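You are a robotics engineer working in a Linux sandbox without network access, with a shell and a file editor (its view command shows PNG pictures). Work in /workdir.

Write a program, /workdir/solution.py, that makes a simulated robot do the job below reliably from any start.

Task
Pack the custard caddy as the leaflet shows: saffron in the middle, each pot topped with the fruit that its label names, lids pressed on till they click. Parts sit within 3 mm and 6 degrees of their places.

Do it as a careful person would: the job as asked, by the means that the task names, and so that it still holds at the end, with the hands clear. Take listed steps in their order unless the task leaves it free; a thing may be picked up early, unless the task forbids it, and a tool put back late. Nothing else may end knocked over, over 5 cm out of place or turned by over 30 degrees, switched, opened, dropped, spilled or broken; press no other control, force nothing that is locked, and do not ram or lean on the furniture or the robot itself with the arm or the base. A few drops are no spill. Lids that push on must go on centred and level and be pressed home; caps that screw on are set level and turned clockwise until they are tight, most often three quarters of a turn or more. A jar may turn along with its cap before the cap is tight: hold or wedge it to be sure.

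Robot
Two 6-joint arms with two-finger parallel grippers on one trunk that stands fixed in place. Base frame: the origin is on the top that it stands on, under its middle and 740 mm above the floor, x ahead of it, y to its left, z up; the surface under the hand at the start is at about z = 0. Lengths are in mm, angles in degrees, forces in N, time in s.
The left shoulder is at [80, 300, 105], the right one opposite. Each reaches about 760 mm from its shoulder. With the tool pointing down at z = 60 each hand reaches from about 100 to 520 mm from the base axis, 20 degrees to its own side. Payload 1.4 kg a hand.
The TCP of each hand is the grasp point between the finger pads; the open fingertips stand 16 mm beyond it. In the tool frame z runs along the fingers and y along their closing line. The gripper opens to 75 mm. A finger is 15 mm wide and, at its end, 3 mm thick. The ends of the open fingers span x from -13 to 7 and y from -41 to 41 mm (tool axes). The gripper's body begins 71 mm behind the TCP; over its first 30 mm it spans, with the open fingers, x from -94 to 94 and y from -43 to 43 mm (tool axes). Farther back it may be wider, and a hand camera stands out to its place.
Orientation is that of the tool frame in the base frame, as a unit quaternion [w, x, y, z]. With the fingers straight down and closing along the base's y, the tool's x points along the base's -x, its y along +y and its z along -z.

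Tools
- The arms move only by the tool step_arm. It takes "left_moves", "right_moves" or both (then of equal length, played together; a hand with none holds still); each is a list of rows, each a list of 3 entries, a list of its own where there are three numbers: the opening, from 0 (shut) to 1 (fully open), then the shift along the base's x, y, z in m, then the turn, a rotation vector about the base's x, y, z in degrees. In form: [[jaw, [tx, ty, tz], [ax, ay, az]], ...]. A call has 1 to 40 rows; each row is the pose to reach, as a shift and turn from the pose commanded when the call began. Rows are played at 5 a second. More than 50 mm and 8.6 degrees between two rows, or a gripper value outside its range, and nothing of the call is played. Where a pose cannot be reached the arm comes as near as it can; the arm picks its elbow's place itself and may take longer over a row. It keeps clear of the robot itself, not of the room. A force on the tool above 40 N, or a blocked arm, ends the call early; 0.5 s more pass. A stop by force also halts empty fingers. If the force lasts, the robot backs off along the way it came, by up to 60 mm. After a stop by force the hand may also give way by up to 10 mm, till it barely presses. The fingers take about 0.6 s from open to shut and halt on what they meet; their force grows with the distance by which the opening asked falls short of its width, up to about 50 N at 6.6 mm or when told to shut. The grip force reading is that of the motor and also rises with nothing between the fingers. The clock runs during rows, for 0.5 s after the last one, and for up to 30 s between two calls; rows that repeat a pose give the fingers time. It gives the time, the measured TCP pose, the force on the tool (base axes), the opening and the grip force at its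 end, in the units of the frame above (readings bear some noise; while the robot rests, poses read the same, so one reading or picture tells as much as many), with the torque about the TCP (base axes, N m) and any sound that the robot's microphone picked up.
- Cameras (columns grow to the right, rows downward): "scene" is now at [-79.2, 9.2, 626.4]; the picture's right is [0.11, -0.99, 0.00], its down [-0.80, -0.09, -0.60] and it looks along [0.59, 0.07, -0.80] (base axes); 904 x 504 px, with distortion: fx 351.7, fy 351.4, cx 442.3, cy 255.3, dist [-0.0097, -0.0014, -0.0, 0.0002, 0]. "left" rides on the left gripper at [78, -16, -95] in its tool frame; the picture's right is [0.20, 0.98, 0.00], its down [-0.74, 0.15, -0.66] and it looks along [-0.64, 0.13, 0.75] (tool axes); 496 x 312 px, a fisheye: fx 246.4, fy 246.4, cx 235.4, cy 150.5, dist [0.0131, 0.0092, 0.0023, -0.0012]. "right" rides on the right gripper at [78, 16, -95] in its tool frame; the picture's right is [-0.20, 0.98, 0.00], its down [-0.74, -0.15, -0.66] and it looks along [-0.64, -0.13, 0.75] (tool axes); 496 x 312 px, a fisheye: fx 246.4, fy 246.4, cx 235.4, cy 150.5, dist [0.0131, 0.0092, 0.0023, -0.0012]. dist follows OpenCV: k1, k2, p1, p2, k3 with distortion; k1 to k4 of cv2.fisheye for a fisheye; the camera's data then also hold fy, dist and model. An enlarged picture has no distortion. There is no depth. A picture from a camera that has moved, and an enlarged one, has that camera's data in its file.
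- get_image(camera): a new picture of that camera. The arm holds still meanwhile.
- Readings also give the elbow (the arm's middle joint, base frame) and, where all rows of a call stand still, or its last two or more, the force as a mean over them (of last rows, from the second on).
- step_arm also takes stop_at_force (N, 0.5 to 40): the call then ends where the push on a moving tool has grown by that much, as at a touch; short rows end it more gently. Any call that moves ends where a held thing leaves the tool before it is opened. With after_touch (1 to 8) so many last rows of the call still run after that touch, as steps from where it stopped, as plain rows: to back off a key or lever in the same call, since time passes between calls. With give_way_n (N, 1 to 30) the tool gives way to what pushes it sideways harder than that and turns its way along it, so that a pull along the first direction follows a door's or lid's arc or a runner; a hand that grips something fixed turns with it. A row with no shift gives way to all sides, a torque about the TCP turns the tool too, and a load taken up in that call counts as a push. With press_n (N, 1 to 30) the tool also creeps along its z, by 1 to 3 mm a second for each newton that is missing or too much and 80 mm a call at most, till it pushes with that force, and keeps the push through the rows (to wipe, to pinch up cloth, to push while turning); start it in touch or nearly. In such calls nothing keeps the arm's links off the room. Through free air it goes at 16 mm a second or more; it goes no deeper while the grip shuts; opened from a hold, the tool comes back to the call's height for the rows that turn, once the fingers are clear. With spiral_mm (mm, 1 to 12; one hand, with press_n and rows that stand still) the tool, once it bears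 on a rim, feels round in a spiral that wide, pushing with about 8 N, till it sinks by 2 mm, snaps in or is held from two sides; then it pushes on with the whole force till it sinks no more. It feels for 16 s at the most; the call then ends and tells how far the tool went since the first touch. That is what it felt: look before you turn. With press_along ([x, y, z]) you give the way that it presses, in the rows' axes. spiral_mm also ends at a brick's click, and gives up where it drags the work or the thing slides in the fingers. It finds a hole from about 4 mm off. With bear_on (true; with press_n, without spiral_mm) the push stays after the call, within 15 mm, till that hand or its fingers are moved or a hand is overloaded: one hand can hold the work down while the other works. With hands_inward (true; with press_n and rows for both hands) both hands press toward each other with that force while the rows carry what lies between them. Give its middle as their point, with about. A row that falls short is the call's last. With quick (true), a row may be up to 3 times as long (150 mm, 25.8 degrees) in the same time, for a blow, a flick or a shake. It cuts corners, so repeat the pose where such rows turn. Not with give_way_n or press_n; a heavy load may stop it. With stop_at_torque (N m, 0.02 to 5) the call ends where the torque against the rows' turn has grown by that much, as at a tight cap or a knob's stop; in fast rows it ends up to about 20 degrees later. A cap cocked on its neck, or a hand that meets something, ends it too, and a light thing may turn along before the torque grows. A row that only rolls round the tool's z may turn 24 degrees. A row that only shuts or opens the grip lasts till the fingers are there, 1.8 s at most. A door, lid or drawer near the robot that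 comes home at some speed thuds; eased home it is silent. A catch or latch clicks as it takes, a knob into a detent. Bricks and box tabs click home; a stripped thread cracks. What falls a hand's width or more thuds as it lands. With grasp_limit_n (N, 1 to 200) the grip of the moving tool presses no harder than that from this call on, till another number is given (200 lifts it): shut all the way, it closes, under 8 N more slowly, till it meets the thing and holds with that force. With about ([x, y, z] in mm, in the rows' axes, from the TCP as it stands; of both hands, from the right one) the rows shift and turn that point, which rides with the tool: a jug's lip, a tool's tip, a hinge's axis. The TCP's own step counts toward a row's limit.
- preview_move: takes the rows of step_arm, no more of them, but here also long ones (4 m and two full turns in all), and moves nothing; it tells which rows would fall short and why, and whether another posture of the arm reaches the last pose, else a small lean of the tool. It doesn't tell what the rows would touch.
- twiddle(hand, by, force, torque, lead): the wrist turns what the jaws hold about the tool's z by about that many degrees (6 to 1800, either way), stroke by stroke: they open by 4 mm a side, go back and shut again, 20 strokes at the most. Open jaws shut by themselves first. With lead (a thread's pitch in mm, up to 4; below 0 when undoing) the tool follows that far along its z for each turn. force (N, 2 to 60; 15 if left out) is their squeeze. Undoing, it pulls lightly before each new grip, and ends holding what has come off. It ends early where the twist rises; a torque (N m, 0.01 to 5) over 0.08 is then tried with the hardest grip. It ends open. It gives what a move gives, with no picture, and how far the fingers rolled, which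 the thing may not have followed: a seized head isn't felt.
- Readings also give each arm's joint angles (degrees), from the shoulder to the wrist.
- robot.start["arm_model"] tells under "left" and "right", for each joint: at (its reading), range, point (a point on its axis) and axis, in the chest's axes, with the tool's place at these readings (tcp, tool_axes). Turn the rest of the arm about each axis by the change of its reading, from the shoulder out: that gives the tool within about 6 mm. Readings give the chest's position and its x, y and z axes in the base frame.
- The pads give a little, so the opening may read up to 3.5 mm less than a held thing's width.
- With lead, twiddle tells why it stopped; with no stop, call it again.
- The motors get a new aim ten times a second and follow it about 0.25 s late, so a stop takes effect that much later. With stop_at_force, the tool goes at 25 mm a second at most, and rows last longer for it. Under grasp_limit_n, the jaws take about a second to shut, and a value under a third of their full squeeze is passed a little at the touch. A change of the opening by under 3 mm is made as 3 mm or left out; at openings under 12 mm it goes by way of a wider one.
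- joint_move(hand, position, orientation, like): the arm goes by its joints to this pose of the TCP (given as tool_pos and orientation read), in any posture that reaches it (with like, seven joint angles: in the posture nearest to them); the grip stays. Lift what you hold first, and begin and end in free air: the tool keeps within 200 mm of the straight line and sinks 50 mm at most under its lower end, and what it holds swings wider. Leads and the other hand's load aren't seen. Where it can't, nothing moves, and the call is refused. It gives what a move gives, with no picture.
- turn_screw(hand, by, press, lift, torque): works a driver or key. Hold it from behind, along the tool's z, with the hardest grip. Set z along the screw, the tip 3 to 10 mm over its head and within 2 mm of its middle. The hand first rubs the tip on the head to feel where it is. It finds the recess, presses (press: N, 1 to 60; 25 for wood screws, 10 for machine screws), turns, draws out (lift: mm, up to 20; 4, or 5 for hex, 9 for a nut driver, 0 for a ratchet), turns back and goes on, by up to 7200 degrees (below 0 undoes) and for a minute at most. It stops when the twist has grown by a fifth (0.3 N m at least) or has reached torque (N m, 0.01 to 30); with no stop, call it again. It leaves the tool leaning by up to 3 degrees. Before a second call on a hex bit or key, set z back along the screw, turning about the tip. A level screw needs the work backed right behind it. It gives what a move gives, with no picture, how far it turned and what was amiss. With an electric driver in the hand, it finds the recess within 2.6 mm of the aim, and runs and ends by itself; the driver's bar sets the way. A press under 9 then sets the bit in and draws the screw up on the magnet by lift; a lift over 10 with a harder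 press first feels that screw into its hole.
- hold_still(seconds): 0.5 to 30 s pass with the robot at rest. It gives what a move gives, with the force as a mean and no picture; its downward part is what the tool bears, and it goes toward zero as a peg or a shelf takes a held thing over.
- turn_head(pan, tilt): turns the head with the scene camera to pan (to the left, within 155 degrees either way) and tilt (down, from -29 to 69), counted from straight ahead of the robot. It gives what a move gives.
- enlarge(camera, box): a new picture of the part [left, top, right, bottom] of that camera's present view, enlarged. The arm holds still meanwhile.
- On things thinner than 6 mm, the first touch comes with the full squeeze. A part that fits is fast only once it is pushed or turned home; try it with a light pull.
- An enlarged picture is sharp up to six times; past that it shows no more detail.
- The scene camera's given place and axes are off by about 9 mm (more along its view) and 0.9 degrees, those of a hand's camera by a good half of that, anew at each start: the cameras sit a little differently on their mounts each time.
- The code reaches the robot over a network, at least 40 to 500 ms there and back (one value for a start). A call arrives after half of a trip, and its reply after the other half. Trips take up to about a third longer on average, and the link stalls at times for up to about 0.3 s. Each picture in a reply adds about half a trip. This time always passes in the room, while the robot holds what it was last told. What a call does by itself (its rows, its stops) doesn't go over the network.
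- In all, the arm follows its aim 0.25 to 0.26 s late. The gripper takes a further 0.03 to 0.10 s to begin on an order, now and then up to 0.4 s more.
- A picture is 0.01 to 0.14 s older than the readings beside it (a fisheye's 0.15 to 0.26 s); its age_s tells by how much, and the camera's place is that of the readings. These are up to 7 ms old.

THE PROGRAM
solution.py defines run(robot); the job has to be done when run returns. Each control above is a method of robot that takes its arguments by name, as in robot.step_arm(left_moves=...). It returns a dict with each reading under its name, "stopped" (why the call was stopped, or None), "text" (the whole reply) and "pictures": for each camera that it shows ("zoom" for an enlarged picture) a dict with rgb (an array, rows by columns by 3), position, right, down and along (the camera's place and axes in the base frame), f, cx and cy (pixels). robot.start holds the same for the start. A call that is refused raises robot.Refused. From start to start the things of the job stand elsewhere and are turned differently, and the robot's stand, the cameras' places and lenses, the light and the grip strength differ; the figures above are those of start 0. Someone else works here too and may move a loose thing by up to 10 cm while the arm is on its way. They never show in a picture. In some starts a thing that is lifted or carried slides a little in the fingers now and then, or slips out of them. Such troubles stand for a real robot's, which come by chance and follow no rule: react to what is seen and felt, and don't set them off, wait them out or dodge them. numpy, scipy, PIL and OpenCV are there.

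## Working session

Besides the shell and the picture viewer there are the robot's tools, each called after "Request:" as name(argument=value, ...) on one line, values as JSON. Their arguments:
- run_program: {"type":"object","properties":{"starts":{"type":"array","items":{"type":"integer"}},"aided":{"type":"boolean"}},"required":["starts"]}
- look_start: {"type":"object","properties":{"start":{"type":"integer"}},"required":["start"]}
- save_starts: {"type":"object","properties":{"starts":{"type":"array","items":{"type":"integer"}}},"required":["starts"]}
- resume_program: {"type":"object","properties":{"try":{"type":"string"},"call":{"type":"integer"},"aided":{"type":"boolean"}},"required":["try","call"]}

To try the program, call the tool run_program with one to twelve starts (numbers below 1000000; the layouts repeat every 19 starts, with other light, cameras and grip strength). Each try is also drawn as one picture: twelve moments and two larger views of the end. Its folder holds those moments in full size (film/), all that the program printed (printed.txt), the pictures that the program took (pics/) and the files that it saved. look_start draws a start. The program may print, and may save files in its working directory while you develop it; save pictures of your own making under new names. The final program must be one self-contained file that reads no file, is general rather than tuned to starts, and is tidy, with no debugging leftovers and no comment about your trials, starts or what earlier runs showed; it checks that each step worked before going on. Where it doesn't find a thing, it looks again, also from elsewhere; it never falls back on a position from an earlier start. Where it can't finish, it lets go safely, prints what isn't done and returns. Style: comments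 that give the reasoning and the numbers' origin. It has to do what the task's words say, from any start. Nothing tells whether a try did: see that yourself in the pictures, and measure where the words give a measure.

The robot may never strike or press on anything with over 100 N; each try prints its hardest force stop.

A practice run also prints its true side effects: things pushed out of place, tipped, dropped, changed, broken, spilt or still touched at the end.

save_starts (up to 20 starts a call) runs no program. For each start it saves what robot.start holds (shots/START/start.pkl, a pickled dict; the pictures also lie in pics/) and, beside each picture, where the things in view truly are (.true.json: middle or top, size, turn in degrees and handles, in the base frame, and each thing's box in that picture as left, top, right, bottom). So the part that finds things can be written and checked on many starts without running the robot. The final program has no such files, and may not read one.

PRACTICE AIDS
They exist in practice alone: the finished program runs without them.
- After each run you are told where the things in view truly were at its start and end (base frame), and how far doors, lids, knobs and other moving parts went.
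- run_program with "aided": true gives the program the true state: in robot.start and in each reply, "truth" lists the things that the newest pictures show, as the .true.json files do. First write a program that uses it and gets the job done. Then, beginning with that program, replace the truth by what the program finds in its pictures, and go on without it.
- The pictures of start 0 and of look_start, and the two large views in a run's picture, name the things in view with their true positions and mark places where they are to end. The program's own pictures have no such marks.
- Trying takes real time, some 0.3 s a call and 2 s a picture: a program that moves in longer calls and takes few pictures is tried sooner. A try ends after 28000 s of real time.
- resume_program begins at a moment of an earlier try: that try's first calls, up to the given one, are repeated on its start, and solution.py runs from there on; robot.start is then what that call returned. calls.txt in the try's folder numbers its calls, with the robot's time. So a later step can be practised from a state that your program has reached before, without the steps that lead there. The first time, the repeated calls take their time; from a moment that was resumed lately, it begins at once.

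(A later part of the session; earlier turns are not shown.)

```bash
cd /workdir && cat src/60_room.py src/80_plan.py dev/trace.py
```

```text
# ---------------------------------------------------------------------------
# What is known to stand on the table, and ways through it.
# ---------------------------------------------------------------------------

TRAVEL_MARGIN = 16.0


class Thing:
    def __init__(self, shape, T):
        self.shape, self.pose = shape, T

    @property
    def middle(self):
        return place_of(self.pose, self.shape.solid.middle)

    @property
    def cloud(self):
        return place_of(self.pose, self.shape.solid.cloud)


ROBOT_PARTS = [Thing(Post, pose())] + [Thing(Plate, pose(p=foot)) for foot in FOOT.values()]


def clearance(tools, points, things):
    """For each tool pose, the least distance of its points from the table and the things."""
    world = place_of(tools, points)
    least = world[..., 2].min(-1)
    for thing in things:
        # Only points within 40 mm of a thing's bounds are worth measuring; more is ample anyway.
        cloud = thing.cloud
        near = np.all((world > cloud.min(0) - 40) & (world < cloud.max(0) + 40), -1)
        distance = np.full(near.shape, 40.0)
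        distance[near] = thing.shape.solid.distance(place_of(inv(thing.pose), world[near]))
        least = np.minimum(least, distance.min(-1))
    return least


def own_room(model, tools, points):
    """How far the hand's points stay from its upper arm, whose axis the robot keeps 50 mm from."""
    link = model.foot @ link_poses(model.joints_for(tools))[1]
    local = place_of(inv(link) @ tools, points) - JOINT_AT[1]
    local[..., 2] -= np.clip(local[..., 2], 0, UPPER_ARM)
    return norm(local).min(-1) - 50


def way_between(model, start, goal, points, things):
    """The lowest path of joint readings that keeps a margin, and the margin that it keeps."""
    ends = model.tool_at(np.array([start, goal]))
    wanted = min(TRAVEL_MARGIN, clearance(ends, points, things).min() - 1)
    best = None
    for rise in (None, 0, 15, 30, 50, 75, 110, 150):
        stations = [start, goal]
        if rise is not None:
            heights = ends[:, 2, 3]
            raised = shifted(ends, UP * (heights.max() + rise - heights)[:, None])
            stations[1:1] = np.clip(model.joints_for(raised), JOINT_LOW, JOINT_HIGH)
        path = np.vstack([np.linspace(a, b, 2 + int(abs(b - a).max() / (2 * DEG)))[1:]
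                          for a, b in zip(stations, stations[1:])])
        margin = clearance(model.tool_at(path), points, things).min()
        if best is None or margin > best[1]:
            best = path, margin
        if margin >= wanted:
            break
    return best


def outlooks(model, point, distances):
    """Tool poses within reach from which the hand's camera faces a point."""
    azimuth = np.arctan2(*(point - model.foot[:3, 3])[1::-1])
    heading, lean, roll, distance = grid(np.arange(-90, 91, 22.5) * DEG + azimuth, np.arange(-30, 41, 14) * DEG,
                                         np.array([-24, 0, 24]) * DEG, distances)
    tools = pose(tool_axes(heading, lean) @ rot_about(X, roll))
    cameras = tools @ model.mount
    tools[:, :3, 3] = point - distance[:, None] * cameras[:, :3, 2] - cameras[:, :3, 3]
    tools = tools[model.slack(tools) > 2 * DEG]
    return tools[own_room(model, tools, hand_points(FULL_OPENING, model.mount)) > 10]


# ---------------------------------------------------------------------------
# Choosing a hand, a grip and where to set a part down. Costs have no unit; an
# easy carry costs about 4.
# ---------------------------------------------------------------------------

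FINGERTIP = 16.5
# How far back from a grip the hand looks at a part, and how far it rises afterwards.
LOOK_FAR, LOOK_NEAR, LIFT = 95.0, 48.0, 40.0
RELAY_COST = 9.0
HEADINGS, LEANS = np.arange(0, 360, 15), np.arange(-180, 180, 7.5)
# On the table a part may be let go this far from level (degrees): all of them then rock back.
TILTS = np.arange(-4, 5) * 7.5


def backed(tool, distance):
    return tool @ pose(p=-distance * UP)


def tilt_cost(degrees):
    return (degrees / 7.5) ** 2


def effort(model, tools, opening, things, taking=False, strict=True, least_room=1.2):
    """A cost for each tool pose, infinite where the hand can't work.

    It grows with the lean of the hand, with the slope of the closing line, near the joints'
    limits and near other things. The hand leaves straight up; when `taking` it comes in along
    its fingers. Plans are `strict`, which leaves a reserve for how the grip turns out.
    """
    shape, tools = tools.shape[:-2], tools.reshape(-1, 4, 4)
    cost = np.full(len(tools), np.inf)
    lean, slope = np.pi - tilt_of(tools), abs(np.arcsin(tools[:, 2, 1]))
    k = np.flatnonzero((lean < (53 if strict else 65) * DEG) & (slope < 37 * DEG))
    if len(k):
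        way = [tools[k], shifted(tools[k], 20 * UP), shifted(tools[k], LIFT * UP)]
        way = np.array(way + [backed(tools[k], d) for d in (20, LOOK_NEAR, LOOK_FAR) if taking])
        slack = model.slack(way).min(0) + (0 if strict else 3 * DEG)
        k, way, slack = k[slack > 0], way[:, slack > 0], slack[slack > 0]
    if len(k):
        points = hand_points(opening, model.mount)
        room = np.minimum(clearance(way, points, things), own_room(model, way, points)).min(0)
        cost[k] = np.where(room > least_room, (lean[k] / (24 * DEG)) ** 2 + (slope[k] / (12 * DEG)) ** 2
                           + 3 * np.exp(-slack / (7 * DEG)) + 8 * np.exp(-room / 3.5), np.inf)
    return cost.reshape(shape)


class Hold:
    """A way to hold a part, with its grips (tool poses in the part's frame) by heading and lean.

    The fingers close on `width` with `force`, around the point `height` up the part's axis,
    and their tips reach `reach` past it. They come in `spare` wider than the part, and open by
    `play` to let it go, `drop` above its seat.
    """

    def __init__(self, part, spare, raised, least_room, width, force, height, reach, play, drop, headings=HEADINGS):
        self.width, self.force, self.play, self.drop, self.least_room = width, force, play, drop, least_room
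        self.opening, self.allowed = min(width + spare, FULL_OPENING), np.isin(HEADINGS, headings)
        axes = tool_axes(HEADINGS[:, None] * DEG, LEANS * DEG)
        # From the side the part is gripped about its middle, from below as far past that.
        middle = part.solid.middle[2]
        point = (middle + (height + raised - middle) * np.cos(LEANS * DEG))[:, None] * UP
        self.grips = pose(axes, point - (FINGERTIP - reach) * axes[..., 2])

    def taking(self, model, T, things):
        cost = np.full(self.grips.shape[:2], np.inf)
        cost[self.allowed] = effort(model, T @ self.grips[self.allowed], self.opening, things,
                                    taking=True, least_room=self.least_room)
        return cost

    def leaving(self, model, goal, things):
        tools = shifted(goal.pose, self.drop * UP * goal.final) @ self.grips
        cost = effort(model, tools, self.width + self.play, things)
        if goal.any_spin:
            cost = np.broadcast_to(cost.min(0), cost.shape)
        if not goal.final:
            cost = np.min([np.roll(cost, round(tilt / 7.5), 1) + tilt_cost(tilt) for tilt in TILTS], 0)
        return cost


def holds(part, *sizes):
    """The usual hold first; for tight places, fingers nearly shut, higher up, and at last brushing."""
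    return [Hold(part, *fit_in, *sizes)
            for fit_in in ((20, 0, 1.2), (8, 0, 1.2), (8, 3, 1.2), (8, 6, 1.2), (6, 3, -1.5))]


# Fruit dents from 7 N on, and at 15 N a lid goes 3 mm out of round. The apple is taken by its
# flat ends; opened that wide the fingers would wedge in the pot's mouth, so it is let go above it.
# Pots and tin are pushed a little past their seats, which the soft arm takes up.
#                     width, force, height, reach, play, drop
HOLDS = {TIN: holds(TIN, 36, 20, 33, 7, 12, -1.5),
         POT: holds(POT, 56, 20, 37, 12, 12, -1.5),
         LID: holds(LID, 59, 4, 16, 10, 10, 2),
         BANANA: holds(BANANA, 29, 3, 10, 4.5, 4.5, 1.5),
         GRAPE: holds(GRAPE, 23, 3, 11, 5.5, 7, 1),
         STRAWBERRY: holds(STRAWBERRY, 30, 3, 14.5, 5.5, 5, 1.5),
         APPLE: holds(APPLE, 36, 3, 11.5, 3, 6, 5, (90, 270))}


class Goal:
    """Where a part is to be left: its seat if `final`, else a stop on the way."""

    def __init__(self, T, any_spin, final=False):
        self.pose, self.any_spin, self.final = T, any_spin, final


class Move:
    """One carry; its cost includes that of the carries that have to follow."""

    def __init__(self, cost=np.inf, arm=None, hold=None, grip=None, goal=None):
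        self.cost, self.arm, self.hold, self.grip, self.goal = cost, arm, hold, grip, goal

    def __lt__(self, other):
        return self.cost < other.cost


def free_spots(things, near):
    """A few flat places with room for a part and a hand, the nearest first."""
    x, y = grid(np.arange(180.0, 481, 15), np.arange(-480.0, 481, 15))
    spots, room = np.stack([x, y, 0 * x], 1), np.full(len(x), np.inf)
    for thing in things:
        local = place_of(inv(thing.pose), spots + 5 * UP)
        if thing.shape is Board:
            beyond = (abs(local[:, :2]) - Board.solid.half[:2]).max(1)
            spots[beyond < 0, 2] = 2 * Board.solid.half[2]
            room = np.minimum(room, abs(beyond) + 20)
        else:
            room = np.minimum(room, thing.shape.solid.distance(local))
    chosen = []
    for k in np.argsort(norm(spots - near) + 3 * np.maximum(75 - room, 0)):
        if room[k] > 52 and len(chosen) < 6 and all(norm(spots[k] - s) > 90 for s in chosen):
            chosen.append(spots[k])
    return chosen


def resting(part, R, spot):
    """Poses with these attitudes that have the part's middle over a spot and its lowest point on it."""
    lowest = (R[..., 2, :] @ part.hull.cloud.T).min(-1)
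    return pose(R, spot - R @ part.solid.middle * [1, 1, 0] - lowest[..., None] * UP)


def plan(arms, thing, hold, seat, things):
    """The best next Move that brings a thing to its seat, or nearer to that.

    Set down on the way, a part can be stood up, turned, gripped anew or handed to the other
    arm. Where it can't be stood up at once, it is first laid on its side in a better direction.
    """
    part, options = thing.shape, []

    def offer(goal, further):
        options.append((goal, [further + hold.leaving(arm.model, goal, things) for arm in arms]))

    def taking(T):
        return [hold.taking(arm.model, T, things) for arm in arms]

    def best(costs):
        totals = [(a + b, arm, goal) for goal, leaving in options for a, b, arm in zip(costs, leaving, arms)]
        total, arm, goal = min(totals, key=lambda t: t[0].min())
        return Move(total.min(), arm, hold, hold.grips.reshape(-1, 4, 4)[np.argmin(total)], goal)

    first = taking(thing.pose)
    if np.min(first) == np.inf:
        return Move()
    offer(seat, 0.0)
    spots = free_spots(things, (thing.middle + 2 * seat.pose[:3, 3]) / 3)
    stages = [(UPRIGHT[None] if seat.any_spin else yaws(8), RELAY_COST + 3)]
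    if tilt_of(thing.pose) > 45 * DEG:
        stages.append((yaws(8, ON_SIDE), np.inf))
    for attitudes, good_enough in stages:
        if best(first).cost < good_enough:
            break
        for stop in [T for spot in spots for T in resting(part, attitudes, spot)]:
            further = RELAY_COST + best(taking(stop)).cost
            if further + 1 < best(first).cost:
                offer(Goal(stop, seat.any_spin), further)
    return best(first)


def way_to_leave(model, load, goal, things):
    """The pose in which to leave a held part at a goal, given how it sits in the fingers."""
    part, hold = load.thing.shape, load.hold
    spins = np.arange(0, 360, 5) if goal.any_spin else np.array([0] if goal.final else [-10, 0, 10])
    poses, more = goal.pose @ pose(rot_about(UP, spins * DEG)), 0.0
    if not goal.final:
        lowest = place_of(goal.pose, part.hull.cloud)[:, 2].min()
        spot = np.r_[place_of(goal.pose, part.solid.middle)[:2], lowest]
        closing = (poses @ inv(load.grasp))[:, :3, 1]
        poses = resting(part, rot(TILTS[:, None, None] * DEG * closing) @ poses[:, :3, :3], spot)
        more = tilt_cost(TILTS)[:, None]
    tools = shifted(poses, hold.drop * UP * goal.final) @ inv(load.grasp)
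    cost = more + effort(model, tools, hold.width + hold.play, things, strict=False, least_room=-1.5)
    return poses.reshape(-1, 4, 4)[np.argmin(cost)] if cost.min() < np.inf else None

exec(open('/workdir/dev/rec.py').read())
import traceback as _tb
np.set_printoptions(suppress=True,linewidth=200,precision=1)
_L=[];_F=open('trace.txt','w');_S={}
_NM={'pot':'custard pot','lid':'dome lid','tin':'saffron tin','banana':'banana slice','grape':'seedless grape','strawberry':'ripe strawberry','apple':'apple piece','lemon':'lemon wedge'}
def _st(A,B):
    s=step_between(A,B);return '%s %s'%(s[:3].round(1),(s[3:]/DEG).round(1))
def _snap(tag,v,shape,T):
    im=np.clip(v.rgb[...,::-1]*min(2.5,130/max(v.rgb.mean(),1)),0,255).astype(np.uint8).copy()
    rows=shape.edges(place_of(inv(T),v.eye));P=v.project(place_of(T,rows[:,:3]))
    for p,o in zip(P,v.shows(P)):
        if abs(p).max()<5000: cv2.circle(im,(int(p[0]*8),int(p[1]*8)),10,(0,255,0) if o else (255,0,0),-1,cv2.LINE_AA,3)
    cv2.imwrite('dbg_%04d_%s.jpg'%(_S['R'].n,tag),im)
def log(tag,*a):
    R=_S['R'];t=''
    if tag=='plan' or tag=='TROUBLE': _save()
    if tag in('caddy','inspect','in hand','placed'):
        v,shape,f,T=a[:4];m=pose(p=shape.solid.middle)
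        t='%s sc %.2f sh %.2f d %s tilt %.0f'%(shape.name,f.score,f.shown,_st(T@m,f.pose@m),tilt_of(f.pose)/DEG);_snap(tag.replace(' ','')+'_'+shape.name,v,a[4] if len(a)>4 else shape,f.pose)
        if tag in('in hand','placed'): t+=' '+_S['slid']
        _L.append((tag,R.n,shape.name,dict(camera=v.camera,f=v.f,centre=v.centre,hidden=np.packbits(v.hidden),guess=T,pose=f.pose,score=f.score)))
        if tag=='placed' and R.truth:
            c=[x for x in R.truth if x['name']=='custard caddy'];k=[x for x in R.truth if x['name']==_NM[shape.name]]
            if k:
                x=min(k,key=lambda x:norm(np.array(x['centre'])-(f.pose@m)[:3,3]));t+=' TRUE tilt %s z %s'%(x['tilt'],x['foot_top_z'])
                if c: t+=' local %s'%place_of(inv(standing(*c[0]['centre'][:2],0,c[0]['yaw']*DEG)@pose(p=(0,2.5,0))),x['centre'])+' yaw %.0f'%((x['yaw']-c[0]['yaw']+180)%360-180)+' seen %s yaw %.0f'%(place_of(inv(_S['job'].caddy.pose),(f.pose@m)[:3,3]),yaw_of(inv(_S['job'].caddy.pose)@f.pose)/DEG)
    elif tag=='survey': t=' '.join('%s%s'%(x.shape.name[:3],x.middle.round().astype(int).tolist()) for x in [a[0].caddy]+a[0].loose).replace(', ',',')
    elif tag=='calibrated': t='%s fingers %.2f resid %s'%(a[0].side,a[1].score,np.array([norm(step_between(c,a[0].model.tool_at(q)@a[0].model.mount)[:3]) for q,c in a[2]]).round(1))
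    elif tag=='slid':
        _S['slid']='(%.2f %.2f)'%a;return
    elif tag=='way':
        if a[0]>8: return
        t='%.1f'%a[0]
    elif tag=='plan': t='%s %s cost %.1f %s final %s lean %.0f at %s'%(a[0].name,a[1],a[2].cost,a[2].arm.side,(a[2].goal.final,a[2].goal.any_spin,HOLDS[a[0]].index(a[2].hold)),180-tilt_of(a[2].grip)/DEG,a[3].middle.round())
    elif tag in('before grip','above','down'):
        r=a[0].reply;t='%s F %s w %.1f %s %s'%(_st(a[1],a[0].tool),r[a[0].side+'_force'],a[0].opening,a[2] if tag!='before grip' else '',r['stopped'] or '')
        t+=' '+' '.join(l for l in r['text'].splitlines() if 'sound' in l.lower() or 'click' in l.lower() or 'hear' in l.lower() or 'reach' in l.lower())
    elif tag=='slip': t='%s at %s: %s'%(a[1].thing.shape.name,a[1].thing.middle.round(),a[0].reply['stopped'])
    elif tag=='gripped': t='w %.1f f %.1f'%(a[0].opening,a[0].reply[a[0].side+'_finger_force'])
    else: t=' '.join(str(x) for x in a)
    print(R.n,tag,t,file=_F,flush=True)
_SH={x.name:x for x in (POT,LID,TIN,BANANA,GRAPE,STRAWBERRY,APPLE,LEMON,Board,Leaflet,Post,Plate,Caddy)}
def _save():
    j=_S['job'];f=lambda L:[(t.shape.name,t.pose) for t in L]
    if j.caddy is not None: _pk.dump(dict(start=_S['R'].start,caddy=j.caddy.pose,fixed=f(j.fixed),loose=f(j.loose),packed=[(p.name,w,t.pose) for (p,w),t in j.packed.items()],head=j.head.camera,arms=[(a.model.errors,a.lead,a.jaw,a.calibrated) for a in j.arms]),open('state_%04d.pkl'%_S['R'].n,'wb'))
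def _load(R,fn,n):
    d=_pk.load(open(fn,'rb'));now=R.start;R.start=d['start'];j=Job(R);f=lambda L:[Thing(_SH[n],T) for n,T in L];R.n=n
    j.caddy=Thing(Caddy,d['caddy']);j.fixed=f(d['fixed']);j.loose=f(d['loose']);j.packed={(_SH[p],w):Thing(_SH[p],T) for p,w,T in d['packed']}
    j.head=Head.__new__(Head);j.head.lens=Lens(R,'scene');j.head.camera=d['head'];j.head.calibrated=True
    r=R.hold_still(seconds=0.5)
    for a,(e,lead,jaw,c) in zip(j.arms,d['arms']):
        a.model=ArmModel(a.side,a.model.given_mount,e);a.lead,a.jaw,a.calibrated=lead,jaw,c;a.note(r)
    return j
_RESUME=None
def _experiment(job):
    try: job.pack_all();job.clear_hands()
    except Trouble as t: log('TROUBLE',t);job.work()
def run(robot):
    R=_S['R']=Rec(robot);t0=_tm.time();c0=_tm.process_time();job=_S['job']=_load(R,*_RESUME) if _RESUME else Job(R)
    try: _experiment(job) if _RESUME else job.work()
    except Exception: print(_tb.format_exc()[-300:]);print(_tb.format_exc(),file=_F)
    finally:
        R.dump(L=_L,models={a.side:(a.model.given_mount,a.model.errors) for a in job.arms});print('calls',R.n,'real %.0f cpu %.0f'%(_tm.time()-t0,_tm.process_time()-c0));_F.flush()
```

```bash
cd /workdir && cat src/30_edges.py src/35_solids.py
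```

```text
# ---------------------------------------------------------------------------
# Fitting shapes to pictures. A shape lists samples of the edges that it shows
# to an eye, one a row: the point, the direction along the edge, a direction
# across it, and the change of colour expected on crossing that way. A colour
# is three logarithms: of the brightness, of red over green and of green over
# blue. Differences of these don't depend on the light or the colour cast.
# ---------------------------------------------------------------------------

POINT, ALONG, ACROSS, CHANGE = slice(0, 3), slice(3, 6), slice(6, 9), slice(9, 12)


def brighter(size):
    return [size, 0, 0]


def any_change(size):
    """An edge of about this contrast, which may go either way."""
    return [size, np.nan, np.nan]


def edge_rows(points, along, across, change):
    return np.hstack([np.broadcast_to(np.asarray(a, float), points.shape)
                      for a in (points, along, across, change)])


def line(a, b, across, count, change):
    a, b = np.asarray(a, float), np.asarray(b, float)
    share = (np.arange(count)[:, None] + 1) / (count + 1)
    return edge_rows(a + share * (b - a), unit(b - a), across, change)


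def rectangle(x0, x1, y0, y1, z, spacing, change):
    nx, ny = max(2, round((x1 - x0) / spacing)), max(2, round((y1 - y0) / spacing))
    return np.vstack([line((x0, y0, z), (x1, y0, z), -Y, nx, change),
                      line((x0, y1, z), (x1, y1, z), Y, nx, change),
                      line((x0, y0, z), (x0, y1, z), -X, ny, change),
                      line((x1, y0, z), (x1, y1, z), X, ny, change)])


def arc(radius, z, change, eye=X, span=(0, 180), count=48, centre=(0, 0)):
    """The part of a level circle that lies `span` degrees either way from the eye's side."""
    angle = (np.arange(count) + 0.5) * 360 / count - 180
    angle = angle[(abs(angle) >= span[0]) & (abs(angle) <= span[1])] * DEG
    angle = angle + np.arctan2(eye[1], eye[0])
    out = np.stack([np.cos(angle), np.sin(angle), 0 * angle], 1)
    return edge_rows(radius * out + [centre[0], centre[1], z], np.cross(UP, out), out, change)


class Convex:
    """The hull of some points, its faces coloured by `paint(centres, normals)`.

    Colours count against the white of the table and the boards. The edges that show
    are the outline, and the creases between faces of unlike colour.
    """

    def __init__(self, cloud, paint, count):
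        hull = ConvexHull(cloud)
        self.cloud, self.count, self.planes = cloud[hull.vertices], count, hull.equations
        a, b, c = cloud[hull.simplices.T]
        self.centres, self.areas = (a + b + c) / 3, norm(np.cross(b - a, c - a)) / 2
        self.colours = np.broadcast_to(paint(self.centres, self.planes[:, :3]), self.centres.shape)
        face, corner = np.nonzero(hull.neighbors > np.arange(len(self.planes))[:, None])
        self.faces = np.stack([face, hull.neighbors[face, corner]], 1)
        self.starts = cloud[hull.simplices[face, (corner + 1) % 3]]
        self.spans = cloud[hull.simplices[face, (corner + 2) % 3]] - self.starts
        self.crease = norm(np.diff(self.colours[self.faces], axis=1)[:, 0]) > 0.15

    def edges(self, eye):
        facing = (self.planes @ np.r_[eye, 1] > 0)[self.faces]
        shown = np.flatnonzero((facing[:, 0] != facing[:, 1]) | (facing[:, 0] & self.crease))
        ends = np.cumsum(norm(np.cross(self.spans[shown], unit(self.starts[shown] - eye))))
        at = (np.arange(self.count) + 0.5) * ends[-1] / self.count
        pick = np.searchsorted(ends, at)
        k = shown[pick]
        share = (ends[pick] - at) / np.diff(ends, prepend=0)[pick]
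        points = self.starts[k] + share[:, None] * self.spans[k]
        near, far = np.where(facing[k, :1], self.faces[k], self.faces[k, ::-1]).T
        across = unit(np.cross(self.spans[k], points - eye))
        across *= np.sign(np.sum(across * (points - self.centres[near]), 1))[:, None]
        change = facing[k].all(1)[:, None] * self.colours[far] - self.colours[near]
        return edge_rows(points, unit(np.cross(across, points - eye)), across, change)


class View:
    """An enlarged picture (these have no distortion) and the pose of its camera.

    It is `plain` while the things of interest are seen against the white table.
    """

    def __init__(self, picture, camera):
        self.rgb = np.asarray(picture["rgb"])
        self.f, self.centre = picture["f"], np.array([picture["cx"], picture["cy"]])
        self.size = np.array(self.rgb.shape[1::-1])
        self.camera, self.plain = camera, True
        self.hidden = np.zeros(self.rgb.shape[:2], np.uint8)
        self._colours = {}

    @property
    def eye(self):
        return self.camera[:3, 3]

    def colours(self, blur):
        """The smoothed picture's colours; 8 is added to quieten the grain in the dark."""
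        if blur not in self._colours:
            rgb = cv2.GaussianBlur(self.rgb.astype(np.float32), (0, 0), blur) + 8
            log = np.log(rgb)
            self._colours[blur] = np.dstack([np.log(cv2.cvtColor(rgb, cv2.COLOR_RGB2GRAY)), log[..., :2] - log[..., 1:]])
        return self._colours[blur]

    def depth(self, points):
        return (points - self.eye) @ self.camera[:3, 2]

    def project(self, points):
        local = (points - self.eye) @ self.camera[:3, :3]
        return self.centre + self.f * local[..., :2] / np.maximum(local[..., 2:], 1.0)

    def ray(self, pixel):
        flat = (np.asarray(pixel, float) - self.centre) / self.f
        return unit(flat @ self.camera[:3, :2].T + self.camera[:3, 2])

    def point_at_height(self, pixel, z):
        ray = self.ray(pixel)
        return self.eye + ray * (z - self.eye[2]) / np.minimum(ray[..., 2:], -1e-3)

    def shows(self, pixels):
        inside = np.all((pixels > 2) & (pixels < self.size - 3), -1)
        at = np.clip(np.rint(pixels), 0, self.size - 1).astype(int)
        return inside & (self.hidden[at[..., 1], at[..., 0]] == 0)

    def paint(self, mask, points, margin=0.0):
        """Fills the silhouette of convex points, widened by `margin` mm, in a mask."""
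        points = points[self.depth(points) > 15]
        if len(points) >= 3:
            hull = cv2.convexHull(np.clip(self.project(points), -9000, 9000).astype(np.int32))
            cv2.fillConvexPoly(mask, hull, 1)
            width = round(2 * margin * self.f / self.depth(points).mean())
            if width > 1:
                cv2.polylines(mask, [hull], True, 1, min(width, 200))
        return mask

    def hide(self, points, margin=0.0):
        self.paint(self.hidden, points, margin)


class Crossings:
    """For one shape in one view: how much of an edge there is along each sample's normal."""

    def __init__(self, shape, T, view, basis, reach):
        rows = shape.edges(place_of(inv(T), view.eye))
        self.expected = len(rows)
        rows = rows[view.shows(view.project(place_of(T, rows[:, POINT])))]
        self.view, self.points = view, rows[:, POINT]
        points = place_of(T, self.points)
        self.pixels = view.project(points)
        along = unit(view.project(points + 0.05 * rows[:, ALONG] @ T[:3, :3].T) - self.pixels)
        across = view.project(points + 0.05 * rows[:, ACROSS] @ T[:3, :3].T) - self.pixels
        self.normal = along @ np.array([[0.0, 1], [-1, 0]])
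        self.normal *= np.sign(np.sum(self.normal * across, 1))[:, None]
        self.slopes = self.slopes_at(T, basis)
        # Sample no finer than the shape's own detail, so that big soft edges look sharp.
        self.pixels_per_mm = view.f / max(view.depth(T[:3, 3]), 40.0)
        self.pitch = float(np.clip(np.round(2 * shape.detail * self.pixels_per_mm) / 2, 1, 4))
        wanted = reach * self.pixels_per_mm if reach else 2.5 * norm(self.slopes).max(initial=0)
        self.half = int(np.clip(wanted / self.pitch, 3, 90))
        self.strength = self.measure(along, rows[:, CHANGE]) if len(rows) else np.zeros((0, 2 * self.half + 1))

    def offsets_at(self, T):
        moved_to = self.view.project(place_of(T, self.points))
        return np.sum((moved_to - self.pixels) * self.normal, -1)

    def slopes_at(self, T, basis):
        return ((self.offsets_at(moved(T, 1e-3 * basis.T)) - self.offsets_at(T)) / 1e-3).T

    def measure(self, along, change):
        steps = np.arange(-self.half - 3, self.half + 4)[:, None] * self.pitch
        colours = 0.0
        for side in (-1.5, 0.0, 1.5):
            at = self.pixels[:, None] + steps * self.normal[:, None] + side * self.pitch * along[:, None]
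            colours = colours + cv2.remap(self.view.colours(0.7 * self.pitch), at.astype(np.float32), None,
                                          cv2.INTER_LINEAR, borderMode=cv2.BORDER_REPLICATE) / 3
        # Brightness is sharp: half of a change falls within one sample either side. The cameras
        # smear hue, so that is compared three samples either side.
        light, hue = colours[:, 4:-2, 0] - colours[:, 2:-4, 0], colours[:, 6:, 1:] - colours[:, :-6, 1:]
        wanted_light, wanted_hue = change[:, :1], np.nan_to_num(change[:, 1:])
        by_light = light / (0.5 * wanted_light + 1e-6)
        by_light = np.where(np.isnan(change[:, 1:2]), abs(by_light), np.maximum(by_light, 0))
        # Where the hue changes it decides, for a shadow can reverse the brightness; that only sharpens.
        like = np.einsum("nsc,nc->ns", hue, unit(wanted_hue))
        unlike = np.sqrt(np.maximum(norm(hue) ** 2 - like ** 2, 0))
        by_hue = np.clip((like - 0.5 * unlike) / (0.6 * norm(wanted_hue)[:, None] + 1e-6), 0, 1.5)
        if not self.view.plain:
            by_hue = np.minimum(norm(hue) / 0.25 + abs(light) / 0.15, 1.5)
        by_hue *= 0.8 + 0.5 * np.sqrt(abs(light) / (0.5 * abs(wanted_light) + 0.1))
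        return np.where(norm(wanted_hue)[:, None] > 0.2, by_hue, by_light)

    def nearest(self, width):
        """The best edge within about `width` samples of each sample: its offset and strength."""
        s, k = self.strength, np.arange(len(self.strength))
        peak = (s[:, 1:-1] >= s[:, :-2]) & (s[:, 1:-1] > s[:, 2:])
        near = np.exp(-0.5 * (np.arange(1 - self.half, self.half) / width) ** 2)
        j = np.argmax(np.tanh(s[:, 1:-1]) * peak * near, 1) + 1
        left, top, right = s[k, j - 1], s[k, j], s[k, j + 1]
        fine = np.clip(0.5 * (left - right) / np.minimum(left - 2 * top + right, -1e-9), -0.5, 0.5)
        return j - self.half + fine, top * peak[k, j - 1]


class Fit:
    """A fitted pose, the share of the edges in view that were found, and the share in view.

    `weight` times a step from the pose gives that step in standard deviations.
    """

    def __init__(self, T, score=0.0, shown=0.0, weight=np.zeros((6, 6))):
        self.pose, self.score, self.shown, self.weight = T, score, shown, weight

    def is_real(self, view):
        """A true fit finds a third of a part's edges by their hues, or half by any change; a false one far fewer."""
        return self.score > (0.25 if view.plain else 0.38)


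def freedom(shift, turn=0.0, axes=np.eye(3), lever=(0, 0, 0)):
    """Columns: the steps of one standard deviation that a fit may make.

    Shifts (mm) and turns (degrees) count along `axes`; the turns are about the point that
    lies at `lever` from the shape's origin.
    """
    shifts = (axes * np.broadcast_to(shift, 3)).T
    turns = (axes * np.broadcast_to(turn, 3) * DEG).T
    steps = np.vstack([np.hstack([shifts, 0 * shifts]),
                       np.hstack([np.cross(lever, turns), turns])])
    return steps[norm(steps) > 0].T


def search(shape, T, view, basis, rng):
    """Random search, coarse to fine, for the step that lays most samples on edges."""
    c = Crossings(shape, T, view, basis, None)
    count, samples = basis.shape[1], np.arange(len(c.strength))
    mean, spread = np.zeros(count), np.eye(count)
    for share in (0.12, 0.08, 0.05, 0.03, 0.02):
        trials = mean + rng.standard_normal((700, count)) @ spread.T
        trials[0] = mean
        blur = max(0.8, share * c.half / 2.5)
        strength = gaussian_filter1d(np.tanh(c.strength ** 2), blur, axis=1) * max(1.0, blur)
        strength[:, [0, -1]] = 0
        at = np.clip(np.rint(trials @ c.slopes.T / c.pitch).astype(int) + c.half, 0, 2 * c.half)
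        found = strength[samples, at].sum(1) / (len(samples) + 1)
        best = trials[np.argsort(0.004 * np.sum(trials ** 2, 1) - found)[:24]]
        mean = best[:5].mean(0)
        spread = np.linalg.cholesky((best - mean).T @ (best - mean) / 20 + 1e-4 * np.eye(count))
    return moved(T, basis @ mean)


def refine(shape, T, view, basis, prior):
    """Gauss-Newton on the nearest edges, in ever narrower windows, held gently to `prior`."""
    unbasis = np.linalg.pinv(basis)
    for width in (4.0, 2.5, 1.5, 1.0, 1.0):
        c = Crossings(shape, T, view, basis, 3 * width * shape.detail)
        offset, strength = c.nearest(width)
        slopes, trust = c.slopes / c.pitch, np.tanh(strength ** 2)
        drift, z = unbasis @ step_between(prior, T), np.zeros(basis.shape[1])
        for _ in range(4):
            # Neighbouring samples err alike, so each is given an error of a whole sample.
            weights = trust / (1 + ((offset - slopes @ z) / (0.5 * width)) ** 2)
            z = np.linalg.solve(slopes.T @ (weights[:, None] * slopes) + np.eye(len(z)),
                                slopes.T @ (weights * offset) - drift)
        T = moved(T, basis @ z)
    hits = trust * np.exp(-0.5 * (offset - slopes @ z) ** 2)
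    values, vectors = np.linalg.eigh(slopes.T @ (weights[:, None] * slopes))
    return Fit(T, hits.sum() / max(len(hits), 12), len(hits) / c.expected,
               (vectors * np.sqrt(np.maximum(values, 0))).T @ unbasis)


def fit(shape, guesses, view, leeway, tries=1):
    """The best Fit of a shape in a view, from one or more guesses at its pose.

    `leeway` is a freedom, or a function that gives the freedom for a guess. A shape that is
    larger than its model looks nearer; `shape.doubt` is that share, which is taken out again.
    """
    rng, best = np.random.default_rng(0), None
    for guess in np.reshape(guesses, (-1, 4, 4)):
        nearer = np.r_[shape.doubt * (view.eye - guess[:3, 3]), 0, 0, 0]
        basis = np.column_stack([leeway(guess) if callable(leeway) else leeway, nearer])
        for _ in range(tries):
            T = guess
            for share in (1.0, 0.4):
                T = search(shape, T, view, share * basis, rng)
            result = refine(shape, T, view, basis, guess)
            result.pose = moved(result.pose, -nearer * (np.linalg.pinv(basis)[-1] @ step_between(guess, result.pose)))
            if best is None or result.score * result.shown > best.score * best.shown:
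                best = result
    return best


# ---------------------------------------------------------------------------
# Solids, for keeping clear of things and for knowing what hides what.
# ---------------------------------------------------------------------------

def ring(radius, z, count=24):
    angle = np.arange(count) * 2 * np.pi / count
    return np.stack([radius * np.cos(angle), radius * np.sin(angle), z + 0 * angle], 1)


def turned(*profile, count=48):
    """Points on a body of revolution, from (radius, z) pairs."""
    return np.vstack([ring(radius, z, count) for radius, z in profile])


def block(low, high, spacing):
    """Points all over the surface of a box."""
    axes = [np.linspace(a, b, 1 + int(np.ceil((b - a) / spacing))) for a, b in zip(low, high)]
    points = np.stack(grid(*axes), 1)
    return points[np.any((points == low) | (points == high), 1)]


class Prism:
    """An upright box, or with `rounded` a cylinder, between two corners, less its `hollows`."""

    def __init__(self, low, high, rounded=False, hollows=()):
        low, high = np.array(low, float), np.array(high, float)
        self.middle, self.half, self.hollows = (low + high) / 2, (high - low) / 2, hollows
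        self.radius = self.half[:2].min() if rounded else 0.0
        self.core = self.half[:2] - self.radius
        corners = np.stack(grid([-1, 1], [-1, 1], [-1, 1]), 1) * np.r_[self.core, self.half[2]]
        self.cloud = np.unique((self.middle + corners[:, None] + ring(self.radius, 0, 16)).reshape(-1, 3), axis=0)

    def distance(self, points):
        """Signed distance from the surface, negative inside."""
        offset = abs(points - self.middle)
        flat = offset[..., :2] - self.core
        side = norm(np.maximum(flat, 0)) + np.minimum(flat.max(-1), 0) - self.radius
        end = offset[..., 2] - self.half[2]
        distance = np.hypot(np.maximum(side, 0), np.maximum(end, 0)) + np.minimum(np.maximum(side, end), 0)
        for hollow in self.hollows:
            distance = np.maximum(distance, -hollow.distance(points))
        return distance


def bore(radius, floor, x=0, y=0):
    return Prism((x - radius, y - radius, floor), (x + radius, y + radius, 500), rounded=True)


# A finger's sections as measured in the hand's pictures: z, back x, front x, thickness.
FINGER = np.array([[16.5, -7, 6, 3], [3, -18, 6.5, 5], [-12, -31, 7, 7.5], [-35, -52, 8, 17], [-60, -70, 11, 28]])
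# The gripper's body lies behind the fingers; the wrist's motors follow it up to 270 mm from the TCP.
BODY = np.vstack([block((-94, -45, -180), (12, 45, -71), 28), block((-84, -40, -270), (-4, 40, -215), 45)])
CAMERA_CASE = block((-15, -15, -28), (15, 15, 4), 16)


def finger_points(opening):
    points = []
    for z in (16.5, 13, 9.5, 6, 1, -5, -12, -23, -35, -48, -60):
        back, front, thickness = (np.interp(-z, -FINGER[:, 0], column) for column in FINGER[:, 1:].T)
        x, y, side = grid(np.linspace(back, front, 2 + int((front - back) / 12)), [0, thickness], [-1, 1])
        points.append(np.stack([x, side * (opening / 2 + y), z + 0 * x], 1))
    return np.vstack(points)


def hand_points(opening, mount):
    return np.vstack([finger_points(opening), BODY, place_of(mount, CAMERA_CASE)])
```

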